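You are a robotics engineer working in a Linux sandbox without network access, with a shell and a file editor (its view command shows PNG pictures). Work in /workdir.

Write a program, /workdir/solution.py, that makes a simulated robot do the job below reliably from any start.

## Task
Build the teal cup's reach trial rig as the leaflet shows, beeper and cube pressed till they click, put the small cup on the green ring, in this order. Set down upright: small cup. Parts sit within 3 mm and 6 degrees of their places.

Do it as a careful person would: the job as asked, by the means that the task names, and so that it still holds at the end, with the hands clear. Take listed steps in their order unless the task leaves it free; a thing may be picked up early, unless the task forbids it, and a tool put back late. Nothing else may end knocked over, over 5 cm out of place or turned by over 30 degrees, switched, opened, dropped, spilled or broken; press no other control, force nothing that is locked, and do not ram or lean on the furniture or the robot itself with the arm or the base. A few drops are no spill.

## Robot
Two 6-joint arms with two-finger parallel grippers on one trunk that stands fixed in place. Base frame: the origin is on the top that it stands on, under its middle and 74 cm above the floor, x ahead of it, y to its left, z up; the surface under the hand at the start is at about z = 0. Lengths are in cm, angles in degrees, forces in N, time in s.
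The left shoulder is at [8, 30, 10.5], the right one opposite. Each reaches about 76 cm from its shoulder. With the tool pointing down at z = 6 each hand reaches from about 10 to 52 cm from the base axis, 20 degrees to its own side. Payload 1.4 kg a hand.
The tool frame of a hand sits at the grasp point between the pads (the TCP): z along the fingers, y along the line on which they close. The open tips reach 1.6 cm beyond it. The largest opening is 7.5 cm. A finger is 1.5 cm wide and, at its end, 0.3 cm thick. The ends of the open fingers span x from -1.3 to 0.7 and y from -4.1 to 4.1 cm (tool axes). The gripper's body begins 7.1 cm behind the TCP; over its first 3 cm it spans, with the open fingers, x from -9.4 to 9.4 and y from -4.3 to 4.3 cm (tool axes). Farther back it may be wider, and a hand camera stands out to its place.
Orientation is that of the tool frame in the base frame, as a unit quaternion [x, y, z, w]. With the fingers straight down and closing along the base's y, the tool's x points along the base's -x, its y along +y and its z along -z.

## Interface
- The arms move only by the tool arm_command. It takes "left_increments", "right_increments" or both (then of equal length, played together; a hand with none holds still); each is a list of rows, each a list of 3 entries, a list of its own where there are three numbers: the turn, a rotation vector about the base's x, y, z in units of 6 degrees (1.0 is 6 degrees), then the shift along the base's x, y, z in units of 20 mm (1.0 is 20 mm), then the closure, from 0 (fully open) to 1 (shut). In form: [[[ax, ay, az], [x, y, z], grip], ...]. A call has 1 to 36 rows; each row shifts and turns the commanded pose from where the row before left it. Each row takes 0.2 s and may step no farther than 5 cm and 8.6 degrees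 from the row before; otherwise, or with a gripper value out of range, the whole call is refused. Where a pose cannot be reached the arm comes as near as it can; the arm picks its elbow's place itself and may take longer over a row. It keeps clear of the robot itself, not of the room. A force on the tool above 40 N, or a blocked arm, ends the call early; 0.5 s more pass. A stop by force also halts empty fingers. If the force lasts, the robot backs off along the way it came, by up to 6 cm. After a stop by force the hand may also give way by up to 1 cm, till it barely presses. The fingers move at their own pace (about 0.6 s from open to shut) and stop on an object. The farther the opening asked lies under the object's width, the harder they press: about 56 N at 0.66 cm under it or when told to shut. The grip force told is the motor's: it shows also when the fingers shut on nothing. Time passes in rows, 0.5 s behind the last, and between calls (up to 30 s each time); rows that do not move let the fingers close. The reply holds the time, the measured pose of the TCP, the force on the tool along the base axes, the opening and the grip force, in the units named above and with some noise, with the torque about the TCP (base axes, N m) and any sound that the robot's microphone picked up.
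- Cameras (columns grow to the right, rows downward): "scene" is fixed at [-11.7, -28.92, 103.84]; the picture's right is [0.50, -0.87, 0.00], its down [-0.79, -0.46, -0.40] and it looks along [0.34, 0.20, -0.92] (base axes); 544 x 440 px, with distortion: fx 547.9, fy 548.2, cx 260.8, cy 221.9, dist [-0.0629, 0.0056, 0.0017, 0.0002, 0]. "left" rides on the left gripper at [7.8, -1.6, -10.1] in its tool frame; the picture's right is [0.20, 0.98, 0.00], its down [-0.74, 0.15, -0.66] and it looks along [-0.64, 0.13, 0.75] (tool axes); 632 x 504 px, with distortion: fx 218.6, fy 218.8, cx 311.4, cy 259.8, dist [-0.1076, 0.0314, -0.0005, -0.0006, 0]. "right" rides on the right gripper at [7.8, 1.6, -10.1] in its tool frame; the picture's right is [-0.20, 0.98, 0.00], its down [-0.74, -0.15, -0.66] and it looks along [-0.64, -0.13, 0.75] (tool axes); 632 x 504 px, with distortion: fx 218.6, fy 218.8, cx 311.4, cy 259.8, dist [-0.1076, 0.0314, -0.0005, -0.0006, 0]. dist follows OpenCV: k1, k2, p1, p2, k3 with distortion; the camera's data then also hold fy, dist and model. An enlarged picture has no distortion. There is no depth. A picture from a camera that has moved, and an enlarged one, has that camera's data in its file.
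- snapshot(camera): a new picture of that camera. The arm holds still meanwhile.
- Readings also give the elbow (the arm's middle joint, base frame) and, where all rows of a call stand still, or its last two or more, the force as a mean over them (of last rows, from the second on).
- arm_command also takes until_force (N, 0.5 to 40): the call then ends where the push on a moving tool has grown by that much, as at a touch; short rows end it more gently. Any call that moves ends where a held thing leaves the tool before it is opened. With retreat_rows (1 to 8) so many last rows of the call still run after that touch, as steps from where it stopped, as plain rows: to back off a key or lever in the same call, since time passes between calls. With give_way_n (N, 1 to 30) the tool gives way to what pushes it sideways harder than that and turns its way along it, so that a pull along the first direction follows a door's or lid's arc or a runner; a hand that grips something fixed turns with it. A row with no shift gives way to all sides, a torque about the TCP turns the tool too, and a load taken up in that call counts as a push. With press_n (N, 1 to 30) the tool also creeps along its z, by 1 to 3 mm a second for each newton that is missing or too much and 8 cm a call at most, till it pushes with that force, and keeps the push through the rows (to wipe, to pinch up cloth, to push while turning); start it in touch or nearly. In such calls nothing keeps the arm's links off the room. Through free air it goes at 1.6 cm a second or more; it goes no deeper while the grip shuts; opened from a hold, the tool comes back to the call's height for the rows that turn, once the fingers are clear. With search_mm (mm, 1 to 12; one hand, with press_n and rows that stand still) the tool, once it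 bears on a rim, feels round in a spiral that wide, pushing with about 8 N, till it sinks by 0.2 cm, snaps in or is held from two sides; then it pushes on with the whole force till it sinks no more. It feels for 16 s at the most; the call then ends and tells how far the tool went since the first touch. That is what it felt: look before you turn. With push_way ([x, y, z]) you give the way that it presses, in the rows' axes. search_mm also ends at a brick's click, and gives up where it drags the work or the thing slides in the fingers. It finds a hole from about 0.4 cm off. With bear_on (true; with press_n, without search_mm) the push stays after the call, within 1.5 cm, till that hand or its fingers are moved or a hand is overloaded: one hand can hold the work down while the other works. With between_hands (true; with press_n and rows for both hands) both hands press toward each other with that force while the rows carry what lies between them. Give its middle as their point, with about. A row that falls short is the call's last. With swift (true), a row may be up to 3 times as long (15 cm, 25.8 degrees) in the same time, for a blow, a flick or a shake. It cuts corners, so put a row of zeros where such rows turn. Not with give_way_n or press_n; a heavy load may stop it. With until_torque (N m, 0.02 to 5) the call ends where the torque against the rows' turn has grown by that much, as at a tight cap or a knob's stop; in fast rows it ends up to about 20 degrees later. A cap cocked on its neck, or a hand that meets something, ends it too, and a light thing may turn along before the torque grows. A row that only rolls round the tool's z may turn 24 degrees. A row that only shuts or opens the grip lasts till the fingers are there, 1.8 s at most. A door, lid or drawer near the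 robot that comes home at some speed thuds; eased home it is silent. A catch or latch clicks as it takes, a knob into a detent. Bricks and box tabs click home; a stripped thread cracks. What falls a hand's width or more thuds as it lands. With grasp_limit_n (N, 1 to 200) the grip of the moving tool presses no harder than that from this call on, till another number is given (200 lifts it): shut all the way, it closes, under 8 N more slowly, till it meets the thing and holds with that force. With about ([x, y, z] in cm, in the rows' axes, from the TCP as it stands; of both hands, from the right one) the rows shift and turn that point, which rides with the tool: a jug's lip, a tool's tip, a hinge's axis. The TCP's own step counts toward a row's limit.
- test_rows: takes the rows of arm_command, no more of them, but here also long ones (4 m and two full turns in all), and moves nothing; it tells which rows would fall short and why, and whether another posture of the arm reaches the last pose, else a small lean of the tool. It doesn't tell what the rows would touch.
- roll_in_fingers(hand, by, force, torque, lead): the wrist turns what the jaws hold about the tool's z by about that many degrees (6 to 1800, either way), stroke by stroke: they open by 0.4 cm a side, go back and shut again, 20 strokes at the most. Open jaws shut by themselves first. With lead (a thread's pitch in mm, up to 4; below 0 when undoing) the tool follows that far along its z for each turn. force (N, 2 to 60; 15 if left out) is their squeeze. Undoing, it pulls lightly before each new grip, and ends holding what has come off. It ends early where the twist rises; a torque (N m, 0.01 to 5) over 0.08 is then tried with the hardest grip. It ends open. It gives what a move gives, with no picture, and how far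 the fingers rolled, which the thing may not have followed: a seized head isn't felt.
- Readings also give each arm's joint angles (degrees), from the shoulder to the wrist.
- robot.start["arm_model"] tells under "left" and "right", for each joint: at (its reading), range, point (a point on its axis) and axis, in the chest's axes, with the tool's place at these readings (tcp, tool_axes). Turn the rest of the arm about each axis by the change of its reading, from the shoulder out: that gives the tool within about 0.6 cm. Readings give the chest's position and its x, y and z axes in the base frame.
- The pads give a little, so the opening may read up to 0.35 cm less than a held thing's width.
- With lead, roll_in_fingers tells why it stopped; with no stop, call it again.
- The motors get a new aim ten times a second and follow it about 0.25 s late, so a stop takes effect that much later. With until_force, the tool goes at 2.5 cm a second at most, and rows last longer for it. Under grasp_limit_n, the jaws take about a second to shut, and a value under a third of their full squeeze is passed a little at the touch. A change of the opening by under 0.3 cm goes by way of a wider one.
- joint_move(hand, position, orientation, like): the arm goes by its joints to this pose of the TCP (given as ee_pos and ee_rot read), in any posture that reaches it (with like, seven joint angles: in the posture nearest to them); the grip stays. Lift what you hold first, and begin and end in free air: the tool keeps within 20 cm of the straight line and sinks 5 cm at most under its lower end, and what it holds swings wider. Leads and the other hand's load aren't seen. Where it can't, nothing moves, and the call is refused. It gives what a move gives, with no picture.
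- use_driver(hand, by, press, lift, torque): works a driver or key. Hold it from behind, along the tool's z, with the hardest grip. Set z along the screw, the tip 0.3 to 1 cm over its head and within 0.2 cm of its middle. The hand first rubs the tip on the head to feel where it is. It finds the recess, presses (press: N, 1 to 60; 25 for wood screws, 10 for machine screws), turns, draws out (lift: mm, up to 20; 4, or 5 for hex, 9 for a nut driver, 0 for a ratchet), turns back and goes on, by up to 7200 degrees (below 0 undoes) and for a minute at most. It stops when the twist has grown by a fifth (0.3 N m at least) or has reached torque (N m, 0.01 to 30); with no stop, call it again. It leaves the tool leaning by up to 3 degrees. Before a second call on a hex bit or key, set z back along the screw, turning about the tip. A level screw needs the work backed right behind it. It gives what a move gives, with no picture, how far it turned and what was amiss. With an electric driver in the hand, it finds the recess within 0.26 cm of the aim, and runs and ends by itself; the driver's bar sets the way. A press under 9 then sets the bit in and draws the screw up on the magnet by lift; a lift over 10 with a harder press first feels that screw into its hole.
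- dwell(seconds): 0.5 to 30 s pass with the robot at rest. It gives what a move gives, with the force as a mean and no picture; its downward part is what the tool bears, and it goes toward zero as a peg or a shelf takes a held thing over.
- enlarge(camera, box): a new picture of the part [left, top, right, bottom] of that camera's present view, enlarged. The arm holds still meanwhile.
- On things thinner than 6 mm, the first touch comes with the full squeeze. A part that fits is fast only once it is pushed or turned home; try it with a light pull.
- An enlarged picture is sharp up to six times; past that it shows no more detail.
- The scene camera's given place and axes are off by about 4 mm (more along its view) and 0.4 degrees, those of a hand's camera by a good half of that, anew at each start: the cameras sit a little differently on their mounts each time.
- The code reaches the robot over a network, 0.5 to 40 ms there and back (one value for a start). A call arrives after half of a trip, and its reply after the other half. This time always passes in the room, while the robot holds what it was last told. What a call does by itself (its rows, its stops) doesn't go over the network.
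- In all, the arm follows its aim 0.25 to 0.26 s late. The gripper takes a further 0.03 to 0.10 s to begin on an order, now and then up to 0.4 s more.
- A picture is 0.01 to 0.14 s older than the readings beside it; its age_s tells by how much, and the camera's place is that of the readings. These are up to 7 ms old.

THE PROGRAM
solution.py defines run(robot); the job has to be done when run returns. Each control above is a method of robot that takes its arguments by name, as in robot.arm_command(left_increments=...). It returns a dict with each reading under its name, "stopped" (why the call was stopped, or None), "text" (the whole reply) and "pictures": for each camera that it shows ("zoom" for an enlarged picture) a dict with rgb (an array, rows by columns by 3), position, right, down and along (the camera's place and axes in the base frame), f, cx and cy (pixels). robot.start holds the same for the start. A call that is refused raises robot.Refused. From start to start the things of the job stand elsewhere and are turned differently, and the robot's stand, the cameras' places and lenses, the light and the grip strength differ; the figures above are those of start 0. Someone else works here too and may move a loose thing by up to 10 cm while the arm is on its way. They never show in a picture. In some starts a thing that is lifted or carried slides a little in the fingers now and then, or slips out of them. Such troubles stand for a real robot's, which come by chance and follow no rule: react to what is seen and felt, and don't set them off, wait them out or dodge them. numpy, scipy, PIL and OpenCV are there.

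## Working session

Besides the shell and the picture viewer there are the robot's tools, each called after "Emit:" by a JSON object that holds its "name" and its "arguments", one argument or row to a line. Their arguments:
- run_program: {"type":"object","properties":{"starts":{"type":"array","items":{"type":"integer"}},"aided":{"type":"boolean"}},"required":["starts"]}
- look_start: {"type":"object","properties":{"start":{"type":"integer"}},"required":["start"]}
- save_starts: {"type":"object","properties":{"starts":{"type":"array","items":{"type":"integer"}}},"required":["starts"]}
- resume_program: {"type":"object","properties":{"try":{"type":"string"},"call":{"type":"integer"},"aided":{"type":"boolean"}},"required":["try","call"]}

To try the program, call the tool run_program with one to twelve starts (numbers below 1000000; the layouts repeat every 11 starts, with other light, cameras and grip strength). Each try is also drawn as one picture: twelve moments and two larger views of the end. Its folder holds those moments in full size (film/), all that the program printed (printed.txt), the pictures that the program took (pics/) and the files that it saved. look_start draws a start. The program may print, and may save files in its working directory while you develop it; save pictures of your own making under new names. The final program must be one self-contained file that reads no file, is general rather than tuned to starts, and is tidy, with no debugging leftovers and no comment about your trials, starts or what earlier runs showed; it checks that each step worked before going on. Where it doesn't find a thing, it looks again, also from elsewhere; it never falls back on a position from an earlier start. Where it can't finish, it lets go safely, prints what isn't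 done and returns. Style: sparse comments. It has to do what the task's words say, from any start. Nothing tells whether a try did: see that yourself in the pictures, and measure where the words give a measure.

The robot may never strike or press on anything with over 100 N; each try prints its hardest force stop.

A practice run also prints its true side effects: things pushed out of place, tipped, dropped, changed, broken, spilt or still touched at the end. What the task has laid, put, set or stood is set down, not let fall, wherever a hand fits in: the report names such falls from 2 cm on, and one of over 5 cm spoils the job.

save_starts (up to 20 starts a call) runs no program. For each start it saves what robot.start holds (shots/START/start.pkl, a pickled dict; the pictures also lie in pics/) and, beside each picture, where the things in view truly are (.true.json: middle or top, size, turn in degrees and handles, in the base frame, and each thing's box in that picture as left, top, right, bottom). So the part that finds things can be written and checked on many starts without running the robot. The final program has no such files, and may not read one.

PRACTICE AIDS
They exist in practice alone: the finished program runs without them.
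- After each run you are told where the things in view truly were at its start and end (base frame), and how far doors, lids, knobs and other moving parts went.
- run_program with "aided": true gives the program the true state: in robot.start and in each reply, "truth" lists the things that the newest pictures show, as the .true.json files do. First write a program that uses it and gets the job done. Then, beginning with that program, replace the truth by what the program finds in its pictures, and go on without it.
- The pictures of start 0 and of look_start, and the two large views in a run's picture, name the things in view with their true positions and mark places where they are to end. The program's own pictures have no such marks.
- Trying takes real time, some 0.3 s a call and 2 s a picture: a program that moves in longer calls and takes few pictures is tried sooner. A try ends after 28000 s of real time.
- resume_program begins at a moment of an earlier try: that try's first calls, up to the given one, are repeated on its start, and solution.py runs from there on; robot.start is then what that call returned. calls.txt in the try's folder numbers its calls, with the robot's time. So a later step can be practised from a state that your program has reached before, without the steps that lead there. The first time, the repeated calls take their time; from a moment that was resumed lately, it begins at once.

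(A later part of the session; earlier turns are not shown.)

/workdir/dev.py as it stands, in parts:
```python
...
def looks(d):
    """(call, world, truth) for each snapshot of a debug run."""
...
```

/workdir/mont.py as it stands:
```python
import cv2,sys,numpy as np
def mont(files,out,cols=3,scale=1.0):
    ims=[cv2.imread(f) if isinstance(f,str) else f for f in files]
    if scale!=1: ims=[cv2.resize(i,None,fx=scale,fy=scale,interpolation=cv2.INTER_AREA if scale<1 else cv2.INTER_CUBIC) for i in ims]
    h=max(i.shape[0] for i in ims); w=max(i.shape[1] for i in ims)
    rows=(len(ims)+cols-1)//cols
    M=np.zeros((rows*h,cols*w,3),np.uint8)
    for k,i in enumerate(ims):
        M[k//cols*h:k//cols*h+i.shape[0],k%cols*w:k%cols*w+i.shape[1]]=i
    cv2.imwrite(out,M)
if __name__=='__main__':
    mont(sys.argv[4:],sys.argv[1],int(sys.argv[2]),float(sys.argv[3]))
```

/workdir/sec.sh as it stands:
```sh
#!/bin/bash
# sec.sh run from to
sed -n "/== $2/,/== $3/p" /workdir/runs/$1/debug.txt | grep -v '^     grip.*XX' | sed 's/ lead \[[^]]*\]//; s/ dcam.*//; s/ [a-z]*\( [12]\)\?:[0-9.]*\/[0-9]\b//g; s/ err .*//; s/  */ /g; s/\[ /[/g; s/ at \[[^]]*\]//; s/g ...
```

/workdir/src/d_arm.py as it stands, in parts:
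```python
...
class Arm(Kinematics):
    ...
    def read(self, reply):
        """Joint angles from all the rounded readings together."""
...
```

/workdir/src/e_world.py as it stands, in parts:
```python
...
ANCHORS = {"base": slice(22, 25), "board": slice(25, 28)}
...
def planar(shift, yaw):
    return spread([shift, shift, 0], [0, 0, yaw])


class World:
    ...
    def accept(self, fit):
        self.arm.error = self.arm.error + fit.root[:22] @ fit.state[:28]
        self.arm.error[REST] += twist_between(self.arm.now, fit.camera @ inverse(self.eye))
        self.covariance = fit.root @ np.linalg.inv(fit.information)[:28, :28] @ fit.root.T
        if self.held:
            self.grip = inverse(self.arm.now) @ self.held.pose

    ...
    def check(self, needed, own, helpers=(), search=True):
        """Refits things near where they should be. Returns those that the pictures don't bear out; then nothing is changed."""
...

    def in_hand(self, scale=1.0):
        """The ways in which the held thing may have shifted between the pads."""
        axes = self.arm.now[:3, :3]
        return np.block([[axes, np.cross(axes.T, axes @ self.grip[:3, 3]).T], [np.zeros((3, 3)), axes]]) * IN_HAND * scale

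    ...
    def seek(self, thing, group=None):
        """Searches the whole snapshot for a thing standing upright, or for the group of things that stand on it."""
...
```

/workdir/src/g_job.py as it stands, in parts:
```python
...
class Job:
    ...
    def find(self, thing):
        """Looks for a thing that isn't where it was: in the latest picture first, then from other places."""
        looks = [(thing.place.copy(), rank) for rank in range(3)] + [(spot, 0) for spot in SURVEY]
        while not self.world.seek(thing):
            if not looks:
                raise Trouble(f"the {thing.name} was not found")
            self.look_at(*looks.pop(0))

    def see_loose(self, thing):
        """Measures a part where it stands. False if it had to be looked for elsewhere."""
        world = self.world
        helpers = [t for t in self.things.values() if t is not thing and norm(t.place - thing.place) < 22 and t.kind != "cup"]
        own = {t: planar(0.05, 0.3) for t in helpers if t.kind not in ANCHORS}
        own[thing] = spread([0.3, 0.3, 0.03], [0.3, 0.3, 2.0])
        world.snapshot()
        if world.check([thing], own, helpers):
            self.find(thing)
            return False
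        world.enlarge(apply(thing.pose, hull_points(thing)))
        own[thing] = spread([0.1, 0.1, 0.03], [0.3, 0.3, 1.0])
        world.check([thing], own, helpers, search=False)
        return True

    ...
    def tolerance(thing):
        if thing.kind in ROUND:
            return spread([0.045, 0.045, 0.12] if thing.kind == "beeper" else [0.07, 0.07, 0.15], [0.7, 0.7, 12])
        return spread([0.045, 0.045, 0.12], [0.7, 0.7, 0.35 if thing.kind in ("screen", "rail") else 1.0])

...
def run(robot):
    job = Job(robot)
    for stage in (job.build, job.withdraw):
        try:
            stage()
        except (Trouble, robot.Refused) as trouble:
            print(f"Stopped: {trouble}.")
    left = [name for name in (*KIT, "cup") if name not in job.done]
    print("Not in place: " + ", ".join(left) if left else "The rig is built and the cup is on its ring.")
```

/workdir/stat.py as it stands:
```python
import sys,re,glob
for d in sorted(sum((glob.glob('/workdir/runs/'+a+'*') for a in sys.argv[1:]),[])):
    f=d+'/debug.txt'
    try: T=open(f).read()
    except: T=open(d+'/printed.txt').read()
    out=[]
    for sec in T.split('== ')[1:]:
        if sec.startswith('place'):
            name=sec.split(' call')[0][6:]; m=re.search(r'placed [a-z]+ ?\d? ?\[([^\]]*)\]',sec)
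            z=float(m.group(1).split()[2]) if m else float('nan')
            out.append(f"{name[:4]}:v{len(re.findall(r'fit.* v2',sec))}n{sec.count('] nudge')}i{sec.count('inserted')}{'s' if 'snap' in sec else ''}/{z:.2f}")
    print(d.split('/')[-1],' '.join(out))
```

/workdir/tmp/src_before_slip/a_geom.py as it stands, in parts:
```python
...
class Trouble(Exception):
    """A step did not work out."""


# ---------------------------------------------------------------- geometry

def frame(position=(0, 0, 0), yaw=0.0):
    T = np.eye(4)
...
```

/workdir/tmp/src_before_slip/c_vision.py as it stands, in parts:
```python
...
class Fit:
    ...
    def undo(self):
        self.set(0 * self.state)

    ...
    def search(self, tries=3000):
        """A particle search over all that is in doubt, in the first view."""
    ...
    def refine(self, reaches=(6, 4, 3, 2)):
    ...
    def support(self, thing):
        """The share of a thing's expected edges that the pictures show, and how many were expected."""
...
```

```bash
cd /workdir; sed -n '/== pick post 2/,/look_at 45/p' runs/017_start41/debug.txt | cut -c1-220 | head -50; sed -n 28,44p runs/017_start41/calls.txt | cut -c1-200
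```

```text
== pick post 2 call 28 t=58.4 cpu=30
   grasp yaw -10 lean 25
    [29] travel at [20.36 -0.46 15.3 ] lead [ 0.34 -0.38  0.12  0.35  0.53  1.01] F [ 0.2  0.  -0.8] w 4.16 
  fit24 [30] v1 board:0.40/64 post 1:0.60/74 post 2:0.59/94 cube:0.68/66 screen:0.70/39 rail:0.89/22 dcam [-0.   -0.15  0.04] [-0.68  0.12  0.01]
  fit25 [31] v2 board:0.44/201 post 1:0.45/207 post 2:0.47/351 cube:0.71/249 screen:0.76/132 rail:0.89/22 dcam [-0.04  0.01 -0.06] [-0.09 -0.14  0.  ]
    [32] straight at [20.22 -0.12 13.83] lead [ 0.15 -0.75  0.52 -0.57  0.34  0.25] F [1.2 1.2 0.8] w 4.16 
    [33] straight at [20.24 -0.15 10.07] lead [ 0.05  0.18  0.58 -0.54 -0.22 -0.04] F [-0.3  0.3  0.9] w 4.16 
  fit26 [34] v1 board:0.42/89 post 2:0.55/106 dcam [-0.02 -0.    0.11] [-0.02  0.07  0.02]
    [35] nudge at [20.35 -0.17 10.18] lead [ 0.11 -0.18 -0.01  0.4   0.17  0.5 ] F [0.9 0.6 0. ] w 4.16 
    [36] nudge at [20.17 -0.21 10.02] lead [-0.02 -0.28  0.35 -0.01 -0.25 -0.04] F [0.  1.6 0.5] w 4.16 
    [37] jaws at [20.07 -0.17 10.05] lead [-0.2  -0.26  0.39 -0.1  -0.26 -0.24] F [-0.3  0.   0.7] w 1.93 
    [38] straight at [20.09 -0.27 12.95] lead [-0.08 -0.32 -0.6   0.21 -0.01  0.  ] F [ 0.  -0.9 -0.3] w 1.93 
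  fit27 [39] v1 post 2:0.51/93 dcam [0. 0. 0.] [0. 0. 0.]
     grip [3.49 0.03 8.57] d [-0.15  0.03  0.1  -0.03 -0.47  0.04] 
== place post 2 call 39 t=76.4 cpu=36
    [40] travel at [ 28.82 -42.97  15.19] lead [-0.33 -0.11  0.69 -1.13 -0.41 -0.43] F [1.1 0.8 1.1] w 0.0 rel [-0.2  -0.12  4.54] tilt [-0.09  0.02] yaw -0.2
the post 2 has left the fingers; trying again
   !! recover post 2 40
    [41] jaws at [ 28.77 -42.98  15.17] lead [-0.24 -0.03  0.59 -1.12 -0.4  -0.44] F [ 0.7 -1.1  0.7] w 3.42 
    [42] straight at [ 28.82 -43.23  20.27] lead [ 0.17  0.22 -0.18  0.01 -0.19  0.25] F [-0.5  1.4 -1.6] w 3.42 
  fit28 [43] v1 base:0.72/134 post 2:0.01/71 beeper:0.00/0 dcam [ 0.05  0.03 -0.04] [ 0.18 -0.18 -0.1 ]
  fit29 [43] v1 base:0.73/134 post 2:0.01/73 beeper:0.00/0 dcam [ 0.05  0.03 -0.04] [ 0.19 -0.18 -0.1 ]
   !! look_at 43
    [44] travel at [ 26.92 -45.4   18.22] lead [ 0.3   0.41 -0.29  0.31  0.47  0.1 ] F [0.2 0.4 0.2] w 3.42 
  fit30 [45] v1 base:0.73/168 dcam [ 0.06  0.   -0.06] [ 0.28 -0.16 -0.09]
  fit31 [45] v1 base:0.74/168 post 2:0.00/53 beeper:0.87/23 dcam [ 0.   -0.06 -0.05] [ 0.15 -0.01  0.01]
  fit32 [45] v1 base:0.75/167 post 2:0.00/53 beeper:0.87/23 dcam [ 0.   -0.06 -0.05] [ 0.15 -0.01  0.01]
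   !! look_at 45
== pick post 2 call 49 t=103.4 cpu=49
   grasp yaw 0 lean 25
    [50] travel at [ 28.93 -42.99  15.86] lead [-0.21 -0.17  0.32 -0.49 -0.42 -0.35] F [1.1 0.6 0.2] w 4.19 
  fit37 [51] v1 base:0.72/147 post 2:0.01/80 beeper:0.00/0 dcam [ 0.07  0.04 -0.06] [ 0.23 -0.16 -0.1 ]
   !! find post 2
  fit38 [51] v1 post 2:0.09/60 dcam [ 0.05 -0.02 -0.02] [-0.12 -0.06 -0.12]
  fit39 [51] v1 post 2:0.05/76 dcam [0.   0.17 0.02] [ 0.08  0.05 -0.09]
  fit40 [51] v1 post 2:0.15/66 dcam [-0.02  0.02 -0.02] [ 0.01  0.   -0.01]
  fit41 [51] v1 post 2:0.11/33 dcam [ 0.04 -0.03  0.02] [-0.   -0.    0.01]
  fit42 [51] v1 post 2:0.15/68 dcam [ 0.02 -0.06  0.02] [-0.06 -0.01  0.04]
   !! look_at 51
    [52] travel at [ 26.83 -45.03  18.3 ] lead [-0.31  0.47 -0.26 -0.13  0.13 -0.51] F [-0.4  0.3 -0.8] w 4.19 
  fit43 [53] v1 post 2:0.17/62 dcam [0.01 0.19 0.05] [ 0.2   0.05 -0.07]
  fit44 [53] v1 post 2:0.22/64 dcam [0.02 0.09 0.03] [ 0.06  0.   -0.03]
  fit45 [53] v1 post 2:0.03/51 dcam [ 0.03  0.   -0.01] [-0.03 -0.02 -0.11]
  fit46 [53] v1 post 2:0.24/61 dcam [-0.03  0.12  0.02] [ 0.07  0.03 -0.03]
  fit47 [53] v1 post 2:0.27/51 dcam [ 0.04 -0.04  0.01] [-0.12 -0.01  0.03]
   !! look_at 53
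    [54] travel at [ 26.21 -43.75  18.14] lead [ 0.3  -0.48  0.53 -0.67  0.44  0.67] F [ 0.5 -0.4 -0.1] w 4.19 
  fit48 [55] v1 post 2:0.08/65 dcam [0.01 0.13 0.01] [ 0.08 -0.02 -0.02]
  fit49 [55] v1 post 2:0.16/65 dcam [-0.01  0.12 -0.02] [ 0.08 -0.01 -0.02]
  fit50 [55] v1 post 2:0.12/63 dcam [ 0.01  0.17 -0.02] [ 0.05 -0.   -0.05]
28 58.4 s snapshot
29 64.7 s arm_command
30 64.8 s snapshot
31 65.6 s enlarge
32 68.2 s arm_command
33 70.0 s arm_command
34 70.0 s snapshot
35 72.1 s arm_command
36 73.5 s arm_command
37 74.6 s arm_command
38 76.4 s arm_command
39 76.4 s snapshot
40 91.4 s arm_command
41 92.7 s arm_command
42 94.9 s arm_command
43 94.9 s snapshot
44 97.2 s arm_command
```

View /workdir/runs/017_start41/film.png

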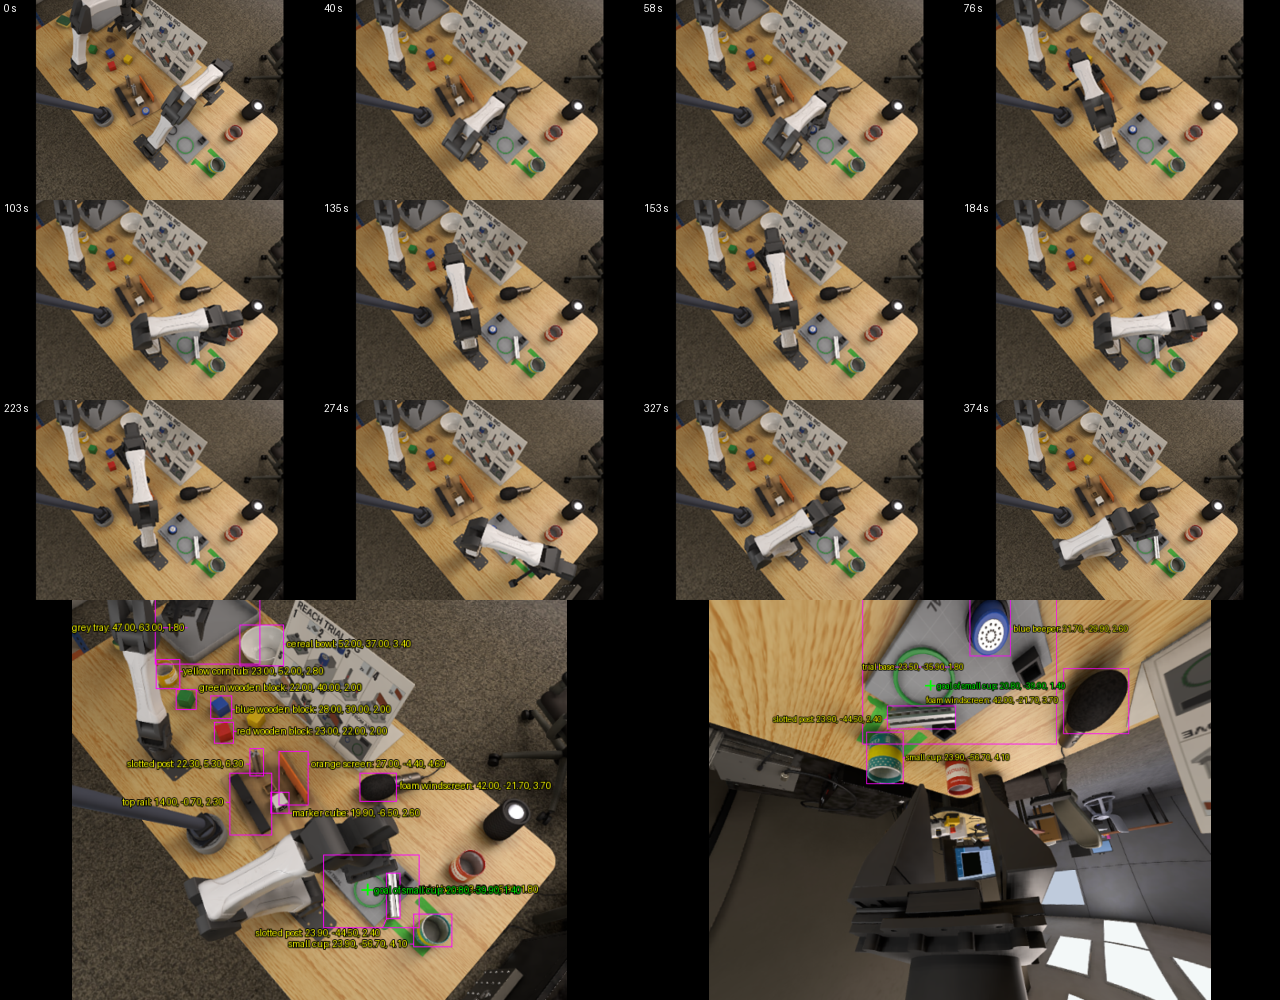

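```bash
cd /workdir; sed -n '/== pick beeper/,/== place beeper/p' runs/017_start31/debug.txt | cut -c1-200; ./sec.sh 017_start25 'place cup' xxx | tail -32; python3 stat.py 017
```

```text
== pick beeper call 3 t=3.5 cpu=13
   grasp yaw 89 lean 0
   !! MOVED 4 blue beeper [ 17.4 -19.6   2. ] -> [ 20.2 -18.4   2. ] -90.0 0
    [4] travel at [ 16.93 -19.06   6.81] lead [ 0.36  0.11  0.58 -0.56  0.06  0.39] F [ 1.3 -1.1  0.7] w 6.09 
  fit5 [5] v1 base:0.49/38 board:0.71/33 post 1:0.00/0 post 2:0.78/19 cube:0.61/80 beeper:0.03/66 screen:0.89/10 rail:0.74/16 dcam [-0.31  1.11 -0.34] [ 0.35 -0.54 -0.08]
   !! find beeper
  fit6 [5] v1 beeper:0.91/58 dcam [ 0.05  0.15 -0.21] [-0.    0.11 -0.03]
   grasp yaw -77 lean 0
    [6] travel at [ 20.66 -18.61   6.67] lead [ 0.38  0.24  0.42 -0.31 -0.04  0.52] F [ 0.4 -1.1  0.7] w 6.09 
  fit7 [7] v1 base:0.77/32 board:0.29/36 post 1:0.00/0 post 2:0.09/24 cube:0.25/89 beeper:0.89/66 screen:0.72/40 rail:0.39/35 dcam [-0.23  0.29 -0.31] [ 0.07 -0.2   0.14]
  fit8 [8] v2 base:0.81/32 board:0.26/60 post 1:0.00/0 post 2:0.14/24 cube:0.21/120 beeper:0.60/301 screen:0.82/75 rail:0.40/35 dcam [ 0.01  0.04 -0.03] [-0.06 -0.06 -0.05]
   !! MOVED 9 orange screen [24.  -9.6  4.6] -> [23.9 -9.1  4.6] -91.0 1
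    [9] straight at [ 20.25 -17.89   5.24] lead [ 0.38  0.21  0.38 -0.52 -0.26  0.45] F [1.1 1.2 0.1] w 6.09 
    [10] straight at [ 20.36 -17.81   3.45] lead [ 0.37  0.36  0.52 -0.6  -0.24  0.16] F [1.1 0.4 0.4] w 6.09 
  fit9 [11] v1 board:0.37/35 beeper:0.82/77 dcam [-0.05  0.04  0.  ] [ 0.03 -0.02  0.02]
    [12] nudge at [ 20.47 -17.81   3.36] lead [ 0.03  0.27  0.05 -0.42  0.04 -0.28] F [-0.3  0.1  0.6] w 6.09 
    [13] jaws at [ 20.52 -17.78   3.28] lead [ 0.02  0.01  0.04 -0.19  0.03 -0.25] F [0.9 1.2 0.4] w 3.84 
    [14] straight at [ 20.47 -17.83   5.57] lead [ 0.1  -0.41 -0.83  0.54  0.1  -0.19] F [-0.6  0.8 -0.5] w 3.84 
  fit10 [15] v1 beeper:0.85/61 dcam [0. 0. 0.] [0. 0. 0.]
     grip [-0.25 -0.01  2.5 ] d [-0.05 -0.01 -0.05  0.03 -0.03  0.  ] 
== place beeper call 15 t=41.6 cpu=25
 [202] straight F [0.7 0.1 1.4] rel [-0.08 -0.09 0.21] tilt [0. -0.08] yaw 0.1
 [203] nudge F [0.3 0.1 0.2] rel [-0.08 -0.1 0.21] tilt [-0.02 -0.14] yaw -0.1
 [204] nudge F [0.4 0.2 -0.4] rel [0.03 0.12 0.19] tilt [-0.21 0. ] yaw -0.1
 [205] nudge F [-0.7 1.1 1.1] rel [0.03 0.14 0.2 ] tilt [-0.14 0.22] yaw 0.4
 [206] nudge F [-1. -0.5 0.5] rel [-0.02 0.13 0.19] tilt [-0.18 -0.23] yaw -0.5
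 [207] nudge F [0.4 0. 0.6] rel [0.03 0.17 0.19] tilt [-0.15 0.24] yaw 0.5
 [208] nudge F [-0.2 0.1 0. ] rel [0.13 0.11 0.19] tilt [-0.13 0.23] yaw 0.2
 [209] nudge F [0.3 0. 1.2] rel [0.09 0.13 0.2 ] tilt [-0.14 0.21] yaw 0.3
 fit97 [210] v1 cup:0.73/172
  -> rel [0.07 0.19 0.18] tilt [-0.31 0.29] yaw 0.3
 fit98 [210] v1 base:0.74/182 post 1:0.43/25 screen:0.88/13 rail:0.38/15 cup:0.73/172
  -> rel [0.04 0.21 0.16] tilt [-0.28 0.34] yaw 0.4
 fit99 [211] v2 base:0.63/386 post 1:0.43/27 screen:0.91/17 rail:0.39/15 cup:0.71/294
  -> rel [0.04 0.18 0.17] tilt [-0.05 0.16] yaw 0.4
 [212] nudge F [1.1 -0.4 0.4] rel [0.05 0.14 0.18] tilt [-0.03 0.1 ] yaw 0.3
 [213] nudge F [0.3 0.8 0. ] rel [0.08 0.13 0.17] tilt [-0.02 -0.15] yaw 0.2
 [214] nudge F [0.2 -0.2 -0.3] rel [-0.01 0.19 0.16] tilt [0.06 -0.04] yaw 0.5
 [215] nudge F [0.3 0.1 0.4] rel [-0.03 0.12 0.16] tilt [0.14 -0.09] yaw 0.6
 [216] nudge F [0.1 -0.2 -0.2] rel [0.04 0.08 0.16] tilt [0.14 -0.08] yaw 0.4
 fit100 [217] v1 cup:0.75/172
  -> rel [0.03 0.11 0.16] tilt [-0.09 -0. ] yaw 0.4
 fit101 [217] v1 base:0.74/183 post 1:0.43/27 screen:0.89/13 rail:0.43/16 cup:0.74/172
  -> rel [-0. 0.14 0.17] tilt [-0.13 0.02] yaw 0.4
 fit102 [218] v2 base:0.64/386 post 1:0.45/28 screen:0.91/17 rail:0.43/16 cup:0.71/295
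  -> rel [-0. 0.12 0.17] tilt [0.08 -0.14] yaw 0.4
 inserted True
 [219] jaws F [1.2 -0.4 -0.2] 
 [220] straight F [-0.4 0.4 -1.2] 
 fit103 [221] v1 base:0.82/154 post 1:0.46/25 post 2:0.80/12 cube:0.44/31 screen:0.51/26 rail:0.34/50 cup:0.66/187
 placed cup [0.01 0.21 0. ] [-0.03 0.02]
 [222] travel F [-2.3 0. -1.2] 
The rig is built and the cup is on its ring.
017_start100 beep:v2n5i1s/0.01 post:v3n2i1/-0.01 post:v3n4i1/-0.01 scre:v3n6i1/0.00 rail:v5n12i2/0.02 cube:v2n3i1s/0.01 cup:v4n1i1/-0.00
017_start25 beep:v2n4i1s/0.01 post:v3n2i1/-0.01 post:v3n5i1/-0.01 scre:v3n3i1/0.01 rail:v3n6i1/0.01 cube:v2n2i1s/0.01 cup:v4n16i1/0.00
017_start31 beep:v2n5i1s/0.00 post:v5n14i2/-0.00 post:v3n10i1/-0.00 scre:v3n3i1/0.00 rail:v3n6i1/0.02 cube:v3n7i2s/0.01 cup:v3n2i1/0.00
017_start41 beep:v2n3i1s/0.00 post:v0n0i0/nan
```

```bash
cd /workdir; for r in 31 100 25; do grep -B2 -A3 'SCAN\|SLID' runs/017_start$r/debug.txt | grep -v '^  fit' | sed 's/ lead \[[^]]*\]//; s/  */ /g; s/ at \[[^]]*\]//; s/ F \[[^]]*\]//' | cut -c1-110; done | head -70
```

```text
== place post 2 call 44 t=84.1 cpu=36
 [45] travel w 1.94 rel [-0.03 -0.25 4.31] tilt [0.54 0.24] yaw -0.5
 !! SCAN 46 post 2 0.3
 grip [3.63 0.01 8.9 ] d [-0.19 0.01 0.03 -0.07 -1. 0. ] rel [ 0.1 -0.04 4.02] tilt [-0.41 0.1 ] yaw -0.3
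--
== place post 1 call 92 t=162.9 cpu=63
 [93] travel w 1.93 rel [-0.11 -0.08 4.12] tilt [0.45 0.17] yaw -0.4
 !! SCAN 94 post 1 0.3
 grip [ 3.69 -0.03 9.01] d [-0.26 -0.03 0.1 0.12 -1.29 -0.04] rel [0.01 0.21 3.79] tilt [-0.84 0.18] yaw -0.3
--
== place screen call 135 t=228.8 cpu=82
 [136] travel w 0.37 rel [-0.2 0.11 10.79] tilt [-0.35 -0.13] yaw 0.2
 !! SCAN 137 screen 0.3
 grip [1.64 0.02 4.92] d [-0.08 0. 0.07 0.05 -0.3 0.01] rel [-0.05 0.14 10.42] tilt [-0.47 0.29] yaw 0.2
--
== place cube call 197 t=344.1 cpu=127
 [198] travel w 3.51 rel [-0.2 0.09 3.24] tilt [ 0.08 -0.03] yaw 0.1
 !! SCAN 199 cube 0.6
 grip [ 0.83 -0.02 2.51] d [-0.08 -0.02 -0.03 0. -0.5 -0.05] rel [-0.14 -0.01 2.67] tilt [0.1 0.68] yaw 0.4
--
 [231] jaws w 6.53 
 [232] straight w 6.53 
 !! SCAN 233 cup 0.3
 grip [ 3.15 -0.01 4.12] d [-0.11 -0.01 -0. -0.04 0.01 0.04] 
== place cup call 233 t=407.5 cpu=150
 [234] travel w 6.53 rel [0.22 0.04 2.49] tilt [-0.55 0.68] yaw -0.2
 !! SCAN 235 cup 0.3
 grip [ 3.37 -0.01 4.4 ] d [ 0.02 -0. 0.05 -0.05 -0.79 0.04] rel [0.23 0.08 2.15] tilt [-1.34 0.59] yaw -0.2
 [99] jaws w 0.36 
 [100] straight w 0.36 
 !! SCAN 101 screen 0.3
 grip [ 2.02 -0.02 4.78] d [ 0.04 -0.02 -0.05 0.13 0.7 0.01] 
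== place screen call 101 t=174.1 cpu=69
--
== place cube call 180 t=301.4 cpu=113
 [181] travel w 3.52 rel [-0.04 -0.08 3.25] tilt [-2.66 -0.77] yaw -0.3
 !! SCAN 182 cube 0.6
 grip [ 0.35 -0.01 2.67] d [-0.18 -0.01 -0.11 -0. -1.21 -0.01] rel [-0.21 -0.09 2.78] tilt [-2.31 -2. ] yaw -0
--
 !! SLID cup [ 0.4 -0.03 0.72 0.23 -5.62 0.01]
 grip [0.16 0.02 6.22] d [ 0.4 -0.03 0.72 0.23 -5.62 0.01] rel [0.24 0.21 0.15] tilt [ 3.57 -3.97] yaw 0.3
 grip [0.15 0.02 6.22] d [-0.02 -0. 0. 0. -0.16 0. ] rel [0.12 0.18 0.18] tilt [ 3.74 -4.1 ] yaw 0.5
 [189] jaws w 6.53 
 [190] straight w 6.53 
 !! SCAN 191 cup 0.3
 grip [ 3.06 -0.01 4.15] d [ 0.12 -0.01 0.26 -0.05 -0.24 0.05] 
== place cup call 191 t=343.7 cpu=131
```

```bash
cd /workdir; cat t22.py; python3 t22.py 017_start25 200 216
```

```text
from dev import *
d,a,b=sys.argv[1],int(sys.argv[2]),int(sys.argv[3])
LOG,st=pickle.load(open(f'runs/{d}/log.pkl','rb')); n=0; K=Kinematics(st)
for e in LOG:
    if e[0] not in('state','world'): n+=1
    if e[0]=='state' and a<=n<=b:
        aim,q,bias,(a0,q0)=e[1:]
        print(n,'dAim',aim-a0,'dq',q-q0,'lead',aim-q)
print(q,K.torque(q),bias); p,ax,T=K.chain(q); print(K.jacobian(p,ax,apply(T,[3,0,5]))[:3])
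200 dAim [ 0.34 -0.31  0.01  0.16  0.72  1.15] dq [ 0.25  0.06 -0.01  0.02  0.47  0.89] lead [ 0.68 -0.15  0.24 -0.71  0.78  0.73]
201 dAim [-0.16  0.06 -0.01  0.02  0.11 -0.32] dq [-0.03 -0.05  0.02  0.02  0.12 -0.09] lead [ 0.55 -0.04  0.2  -0.71  0.77  0.5 ]
202 dAim [-0.35  0.63  1.58 -1.58 -0.96 -1.11] dq [-0.3   0.26  1.15 -0.93 -0.3  -0.92] lead [ 0.51  0.34  0.63 -1.36  0.12  0.31]
203 dAim [ 0.1   0.22 -0.43 -0.26  0.28  0.74] dq [-0.03  0.01 -0.01 -0.02  0.    0.13] lead [ 0.64  0.55  0.21 -1.6   0.39  0.92]
204 dAim [-0.03  0.11 -0.01 -0.14  0.    0.14] dq [ 0.21  0.31  0.01 -0.68  0.01  0.3 ] lead [ 0.39  0.35  0.19 -1.06  0.39  0.75]
205 dAim [ 0.21 -0.22  0.01  0.87  0.01 -1.29] dq [ 0.12 -0.01 -0.02  0.06 -0.01 -0.43] lead [ 0.49  0.14  0.21 -0.26  0.4  -0.11]
206 dAim [ 0.12 -0.01 -0.02 -0.54  0.79  1.93] dq [ 0.03  0.02 -0.   -0.11  0.18  1.  ] lead [ 0.58  0.11  0.2  -0.7   1.02  0.82]
207 dAim [ 0.03  0.02 -0.    0.63 -0.52 -1.87] dq [ 0.03  0.06 -0.01  0.05 -0.2  -1.05] lead [ 0.58  0.07  0.21 -0.12  0.7  -0.01]
208 dAim [-0.43  0.06 -0.01  0.11 -0.2   0.4 ] dq [-0.27  0.04 -0.04  0.02  0.02 -0.01] lead [ 0.42  0.09  0.23 -0.03  0.48  0.4 ]
209 dAim [ 0.18  0.04 -0.04  0.14  0.02 -0.01] dq [ 0.11 -0.02 -0.    0.    0.01  0.07] lead [0.49 0.15 0.2  0.11 0.49 0.32]
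212 dAim [-0.37 -0.38 -0.    0.17  0.01  0.07] dq [-0.11  0.01 -0.04  0.08 -0.01  0.  ] lead [ 0.23 -0.25  0.23  0.2   0.51  0.39]
213 dAim [-0.08  0.32 -0.04  0.1  -0.01  0.  ] dq [-0.19  0.3  -0.17  0.1  -0.11  0.  ] lead [ 0.33 -0.23  0.37  0.2   0.61  0.39]
214 dAim [ 0.18 -0.11 -0.17  0.34 -0.11 -0.9 ] dq [ 0.41 -0.06  0.04 -0.02  0.11 -0.03] lead [ 0.1  -0.27  0.15  0.57  0.39 -0.48]
215 dAim [-0.12 -0.12  0.04  0.09  0.11  0.11] dq [-0.1  -0.01 -0.04  0.21 -0.02 -0.18] lead [ 0.08 -0.38  0.23  0.44  0.52 -0.19]
216 dAim [-0.13 -0.02 -0.04  0.09 -0.02  0.36] dq [-0.21 -0.02 -0.    0.01  0.    0.01] lead [ 0.15 -0.38  0.2   0.52  0.5   0.16]
[-68.62 -30.58 143.73  39.89  60.41 -48.21] [1.39 5.54 0.66 0.18] [ 0.42 -0.03  0.2  -0.03  0.5   0.17]
[[ 0.32 -0.06 -0.2  -0.18 -0.33  0.03]
 [ 0.24  0.15  0.52  0.46 -0.18  0.13]
 [-0.   -0.35 -0.59 -0.15 -0.09 -0.01]]
```

```bash
cd /workdir; ./sec.sh 017_start100 'pick cup' xxx | tail -48 | cut -c1-110
```

```text
 fit95 [199] v2 cup:0.40/720
 [200] straight F [0.8 -0.6 0.4] 
 [201] straight F [-0.9 0.4 0.8] 
 fit96 [202] v1 cup:0.59/187
 [203] nudge F [-1. -0.1 0.1] 
 [204] jaws F [0.2 0.1 -0.1] 
 [205] straight F [0.5 0.3 -1.1] 
 fit97 [206] v1 cup:0.60/171
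  -> 
== place cup call 206 t=345.0 cpu=129
 [207] travel F [1.1 -0.1 0.5] rel [-0.29 0.04 2.57] tilt [0.02 -0.33] yaw -0.1
 fit98 [208] v1 cup:0.63/171
  -> rel [-0.27 0.07 2.55] tilt [-0.13 -0.13] yaw -0.1
 fit99 [208] v1 base:0.75/139 post 2:0.76/47 cube:0.64/74 screen:0.98/16 rail:0.63/45 cup:0.62/171
  -> rel [-0.25 -0.03 2.55] tilt [0.04 -0.01] yaw -0.2
 fit100 [209] v2 base:0.73/300 post 2:0.76/47 cube:0.64/73 screen:0.98/16 rail:0.65/45 cup:0.52/490
  -> rel [-0.16 -0.02 2.57] tilt [-0.04 0.32] yaw -0.2
 [210] straight F [-0.5 0.4 0.1] rel [-0.08 -0.03 0.87] tilt [-0.1 0.27] yaw 0.1
 fit101 [211] v1 cup:0.02/174
 fit102 [211] v1 cup:0.43/195
 !! SLID cup [0.4 -0.03 0.72 0.23 -5.62 0.01]
  -> rel [0.24 0.21 0.15] tilt [3.57 -3.97] yaw 0.3
 fit103 [211] v1 base:0.73/148 post 2:0.74/56 cube:0.65/57 screen:0.98/17 rail:0.65/37 cup:0.43/197
  -> rel [0.12 0.18 0.18] tilt [3.74 -4.1 ] yaw 0.5
 fit104 [212] v2 base:0.67/311 post 2:0.77/53 cube:0.65/57 screen:0.92/17 rail:0.65/37 cup:0.30/554
  -> rel [0.25 0.26 0.19] tilt [2.95 -3.45] yaw 0.5
 [213] straight F [0.6 -0.5 -0.2] rel [-0.01 0.01 0.9 ] tilt [-0.13 -0.13] yaw -0.1
 fit105 [214] v1 cup:0.46/197
  -> rel [-0.02 0.02 0.91] tilt [-0.06 -0.28] yaw -0.2
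 fit106 [214] v1 base:0.83/145 post 2:0.78/50 cube:0.77/88 screen:0.92/17 rail:0.63/43 cup:0.46/197
  -> rel [0.01 -0.03 0.9 ] tilt [0.08 -0.22] yaw -0.4
 fit107 [215] v2 base:0.65/318 post 2:0.77/50 cube:0.78/88 screen:0.61/27 rail:0.63/43 cup:0.31/563
  -> rel [0.02 0.03 0.87] tilt [-0.16 -0.16] yaw -0.5
 [216] straight F [-0.3 -1.1 -0.2] rel [0.03 0.04 0.31] tilt [0.04 0.36] yaw 0.0
 [217] nudge F [-0.4 -0.4 -0.5] rel [0.04 -0.02 0.1 ] tilt [0.41 0.39] yaw -1.7
 fit108 [218] v1 cup:0.45/197
  -> rel [-0.04 -0.05 0.09] tilt [0.85 -0.16] yaw -1.6
 fit109 [218] v1 base:0.82/153 post 2:0.76/54 cube:0.75/72 screen:0.98/17 rail:0.62/37 cup:0.45/197
  -> rel [-0.06 -0.07 0.12] tilt [0.92 -0.14] yaw -1.6
 fit110 [219] v2 base:0.75/328 post 2:0.77/54 cube:0.74/72 screen:0.92/17 rail:0.64/36 cup:0.29/564
  -> rel [0.06 -0.01 0.13] tilt [0.38 0.42] yaw -1.4
 inserted True
 [220] jaws F [-0.1 0.4 0.4] 
 [221] straight F [-0.1 -0.2 -0.6] 
 fit111 [222] v1 base:0.80/153 post 2:0.80/38 cube:0.89/87 screen:0.94/14 rail:0.86/51 cup:0.36/153
 placed cup [0.06 0.03 -0. ] [-0. 0.]
 [223] travel F [-0.4 0.4 -0.5] 
The rig is built and the cup is on its ring.
```

```bash
cd /workdir; python3 mont.py tmp/a.png 2 1.0 runs/017_start100/fit099.jpg runs/017_start100/fit100.jpg runs/017_start100/fit106.jpg runs/017_start100/fit107.jpg; cat > t30.py <<'E'
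from dev import *
for c,s,make,truth in looks('runs/017_start100'):
    if c in (208,211,214,218): print(c,[ (t['centre'],t.get('tilt'),t.get('foot_top_z')) for t in truth if t['name']=='small cup'])
E
python3 t30.py
```

```text
208 [([21.8, -25.4, 8.0], 1, [3.9, 12.1])]
211 [([22.4, -26.0, 5.7], 4, [1.3, 10.0])]
214 [([21.9, -25.7, 6.4], 1, [2.3, 10.5])]
218 [([21.9, -25.6, 5.6], 1, [1.5, 9.7])]
```

View /workdir/tmp/a.png

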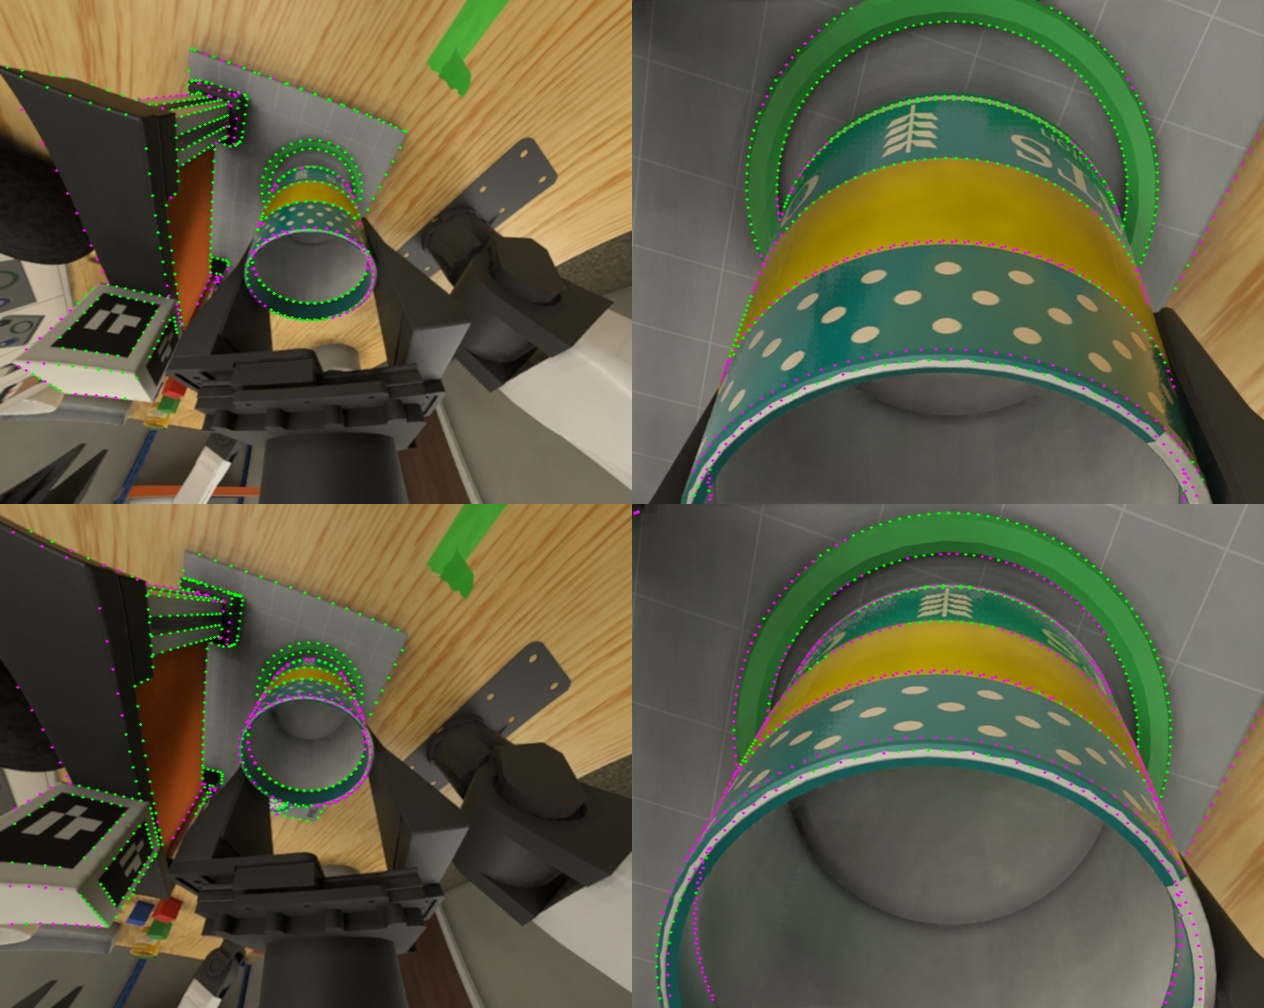

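```bash
cd /workdir; ls runs/017_start41/pics/*.png | sed -n 18,36p | xargs -n1 basename | tr '\n' ' '; python3 - <<'E'
from dev import *
ims=[]
for c,s,make,truth in looks('runs/017_start41'):
    if c in (43,45,47,49,53,57): ims.append(make().views[0].rgb[:330,:,::-1].astype('u1'))
    if c==45: print([t for t in truth if 'post' in t['name']])
mont(ims,'tmp/a.png',2,0.9)
E
```

```text
053_right.png 056_right.png 058_right.png 061_right.png 063_right.png 066_right.png 068_right.png 071_right.png 073_right.png 076_right.png 079_right.png 082_right.png 084_right.png 087_right.png 089_right.png 091_right.png 094_right.png 096_right.png 099_right.png [{'name': 'slotted post', 'centre': [22.3, 5.3, 6.3], 'size': [2.0, 2.0, 11.0], 'yaw': -102.0, 'tilt': 0, 'foot_top_z': [0.8, 11.8]}, {'name': 'slotted post', 'centre': [23.9, -44.5, 2.4], 'size': [2.0, 2.0, 11.0], 'yaw': 26.0, 'tilt': 90, 'foot_top_z': [1.4, 3.4]}]
```

View /workdir/tmp/a.png

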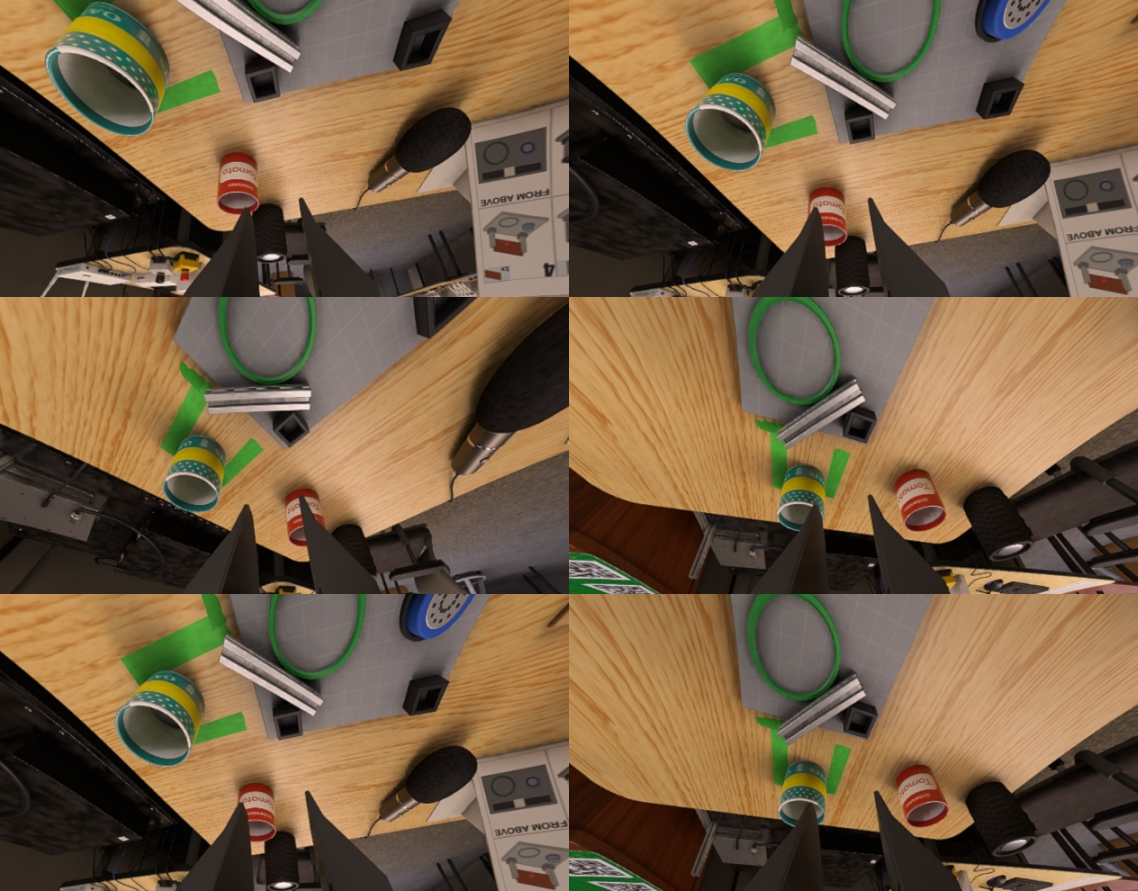

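```bash
cd /workdir; python3 - <<'E'
p='src/g_job.py'; s=open(p).read()
s=s.replace('''        if world.check([thing], own, helpers):
            self.find(thing)
''','''        if world.check([thing], own, helpers):
            self.find(thing)
''')
s=s.replace('''        while not self.world.seek(thing):
            if not looks:
                raise Trouble(f"the {thing.name} was not found")
''','''        while not self.world.take_bearings(thing).seek(thing):
            if not looks:
                raise Lost(f"the {thing.name} was not found")
''')
s=s.replace('''else [0.07, 0.07, 0.15], [0.7, 0.7, 12])''','''else [0.07, 0.07, 0.15], [1.2, 1.2, 12])''')
s=s.replace("except (Trouble, robot.Refused) as trouble","except (Trouble, Lost, robot.Refused) as trouble")
open(p,'w').write(s)
p='src/a_geom.py'; s=open(p).read()
s=s.replace('''    """A step did not work out."""
''','''    """A step did not work out."""


class Lost(Exception):
    """A thing can't be got at any more."""
''')
open(p,'w').write(s)
p='src/e_world.py'; s=open(p).read()
s=s.replace('''    def in_hand(self''','''    def take_bearings(self, without):
        """Corrects the camera's pose by the things that are still where they were."""
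        marks = [t for t in self.things.values() if t is not self.held and without not in (t, t.carrier) and t.kind != "cup"]
        fit = self.fit(marks, {t: planar(0.05, 0.3) for t in marks if t.kind not in ANCHORS}).search().refine()
        share, count = np.transpose([fit.support(t) for t in marks])
        self.accept(fit) if share @ count > 0.45 * max(count.sum(), 40) else fit.undo()
        return self

    def in_hand(self''')
open(p,'w').write(s)
E
./build.sh debug none
```

```text
1612 solution.py
```

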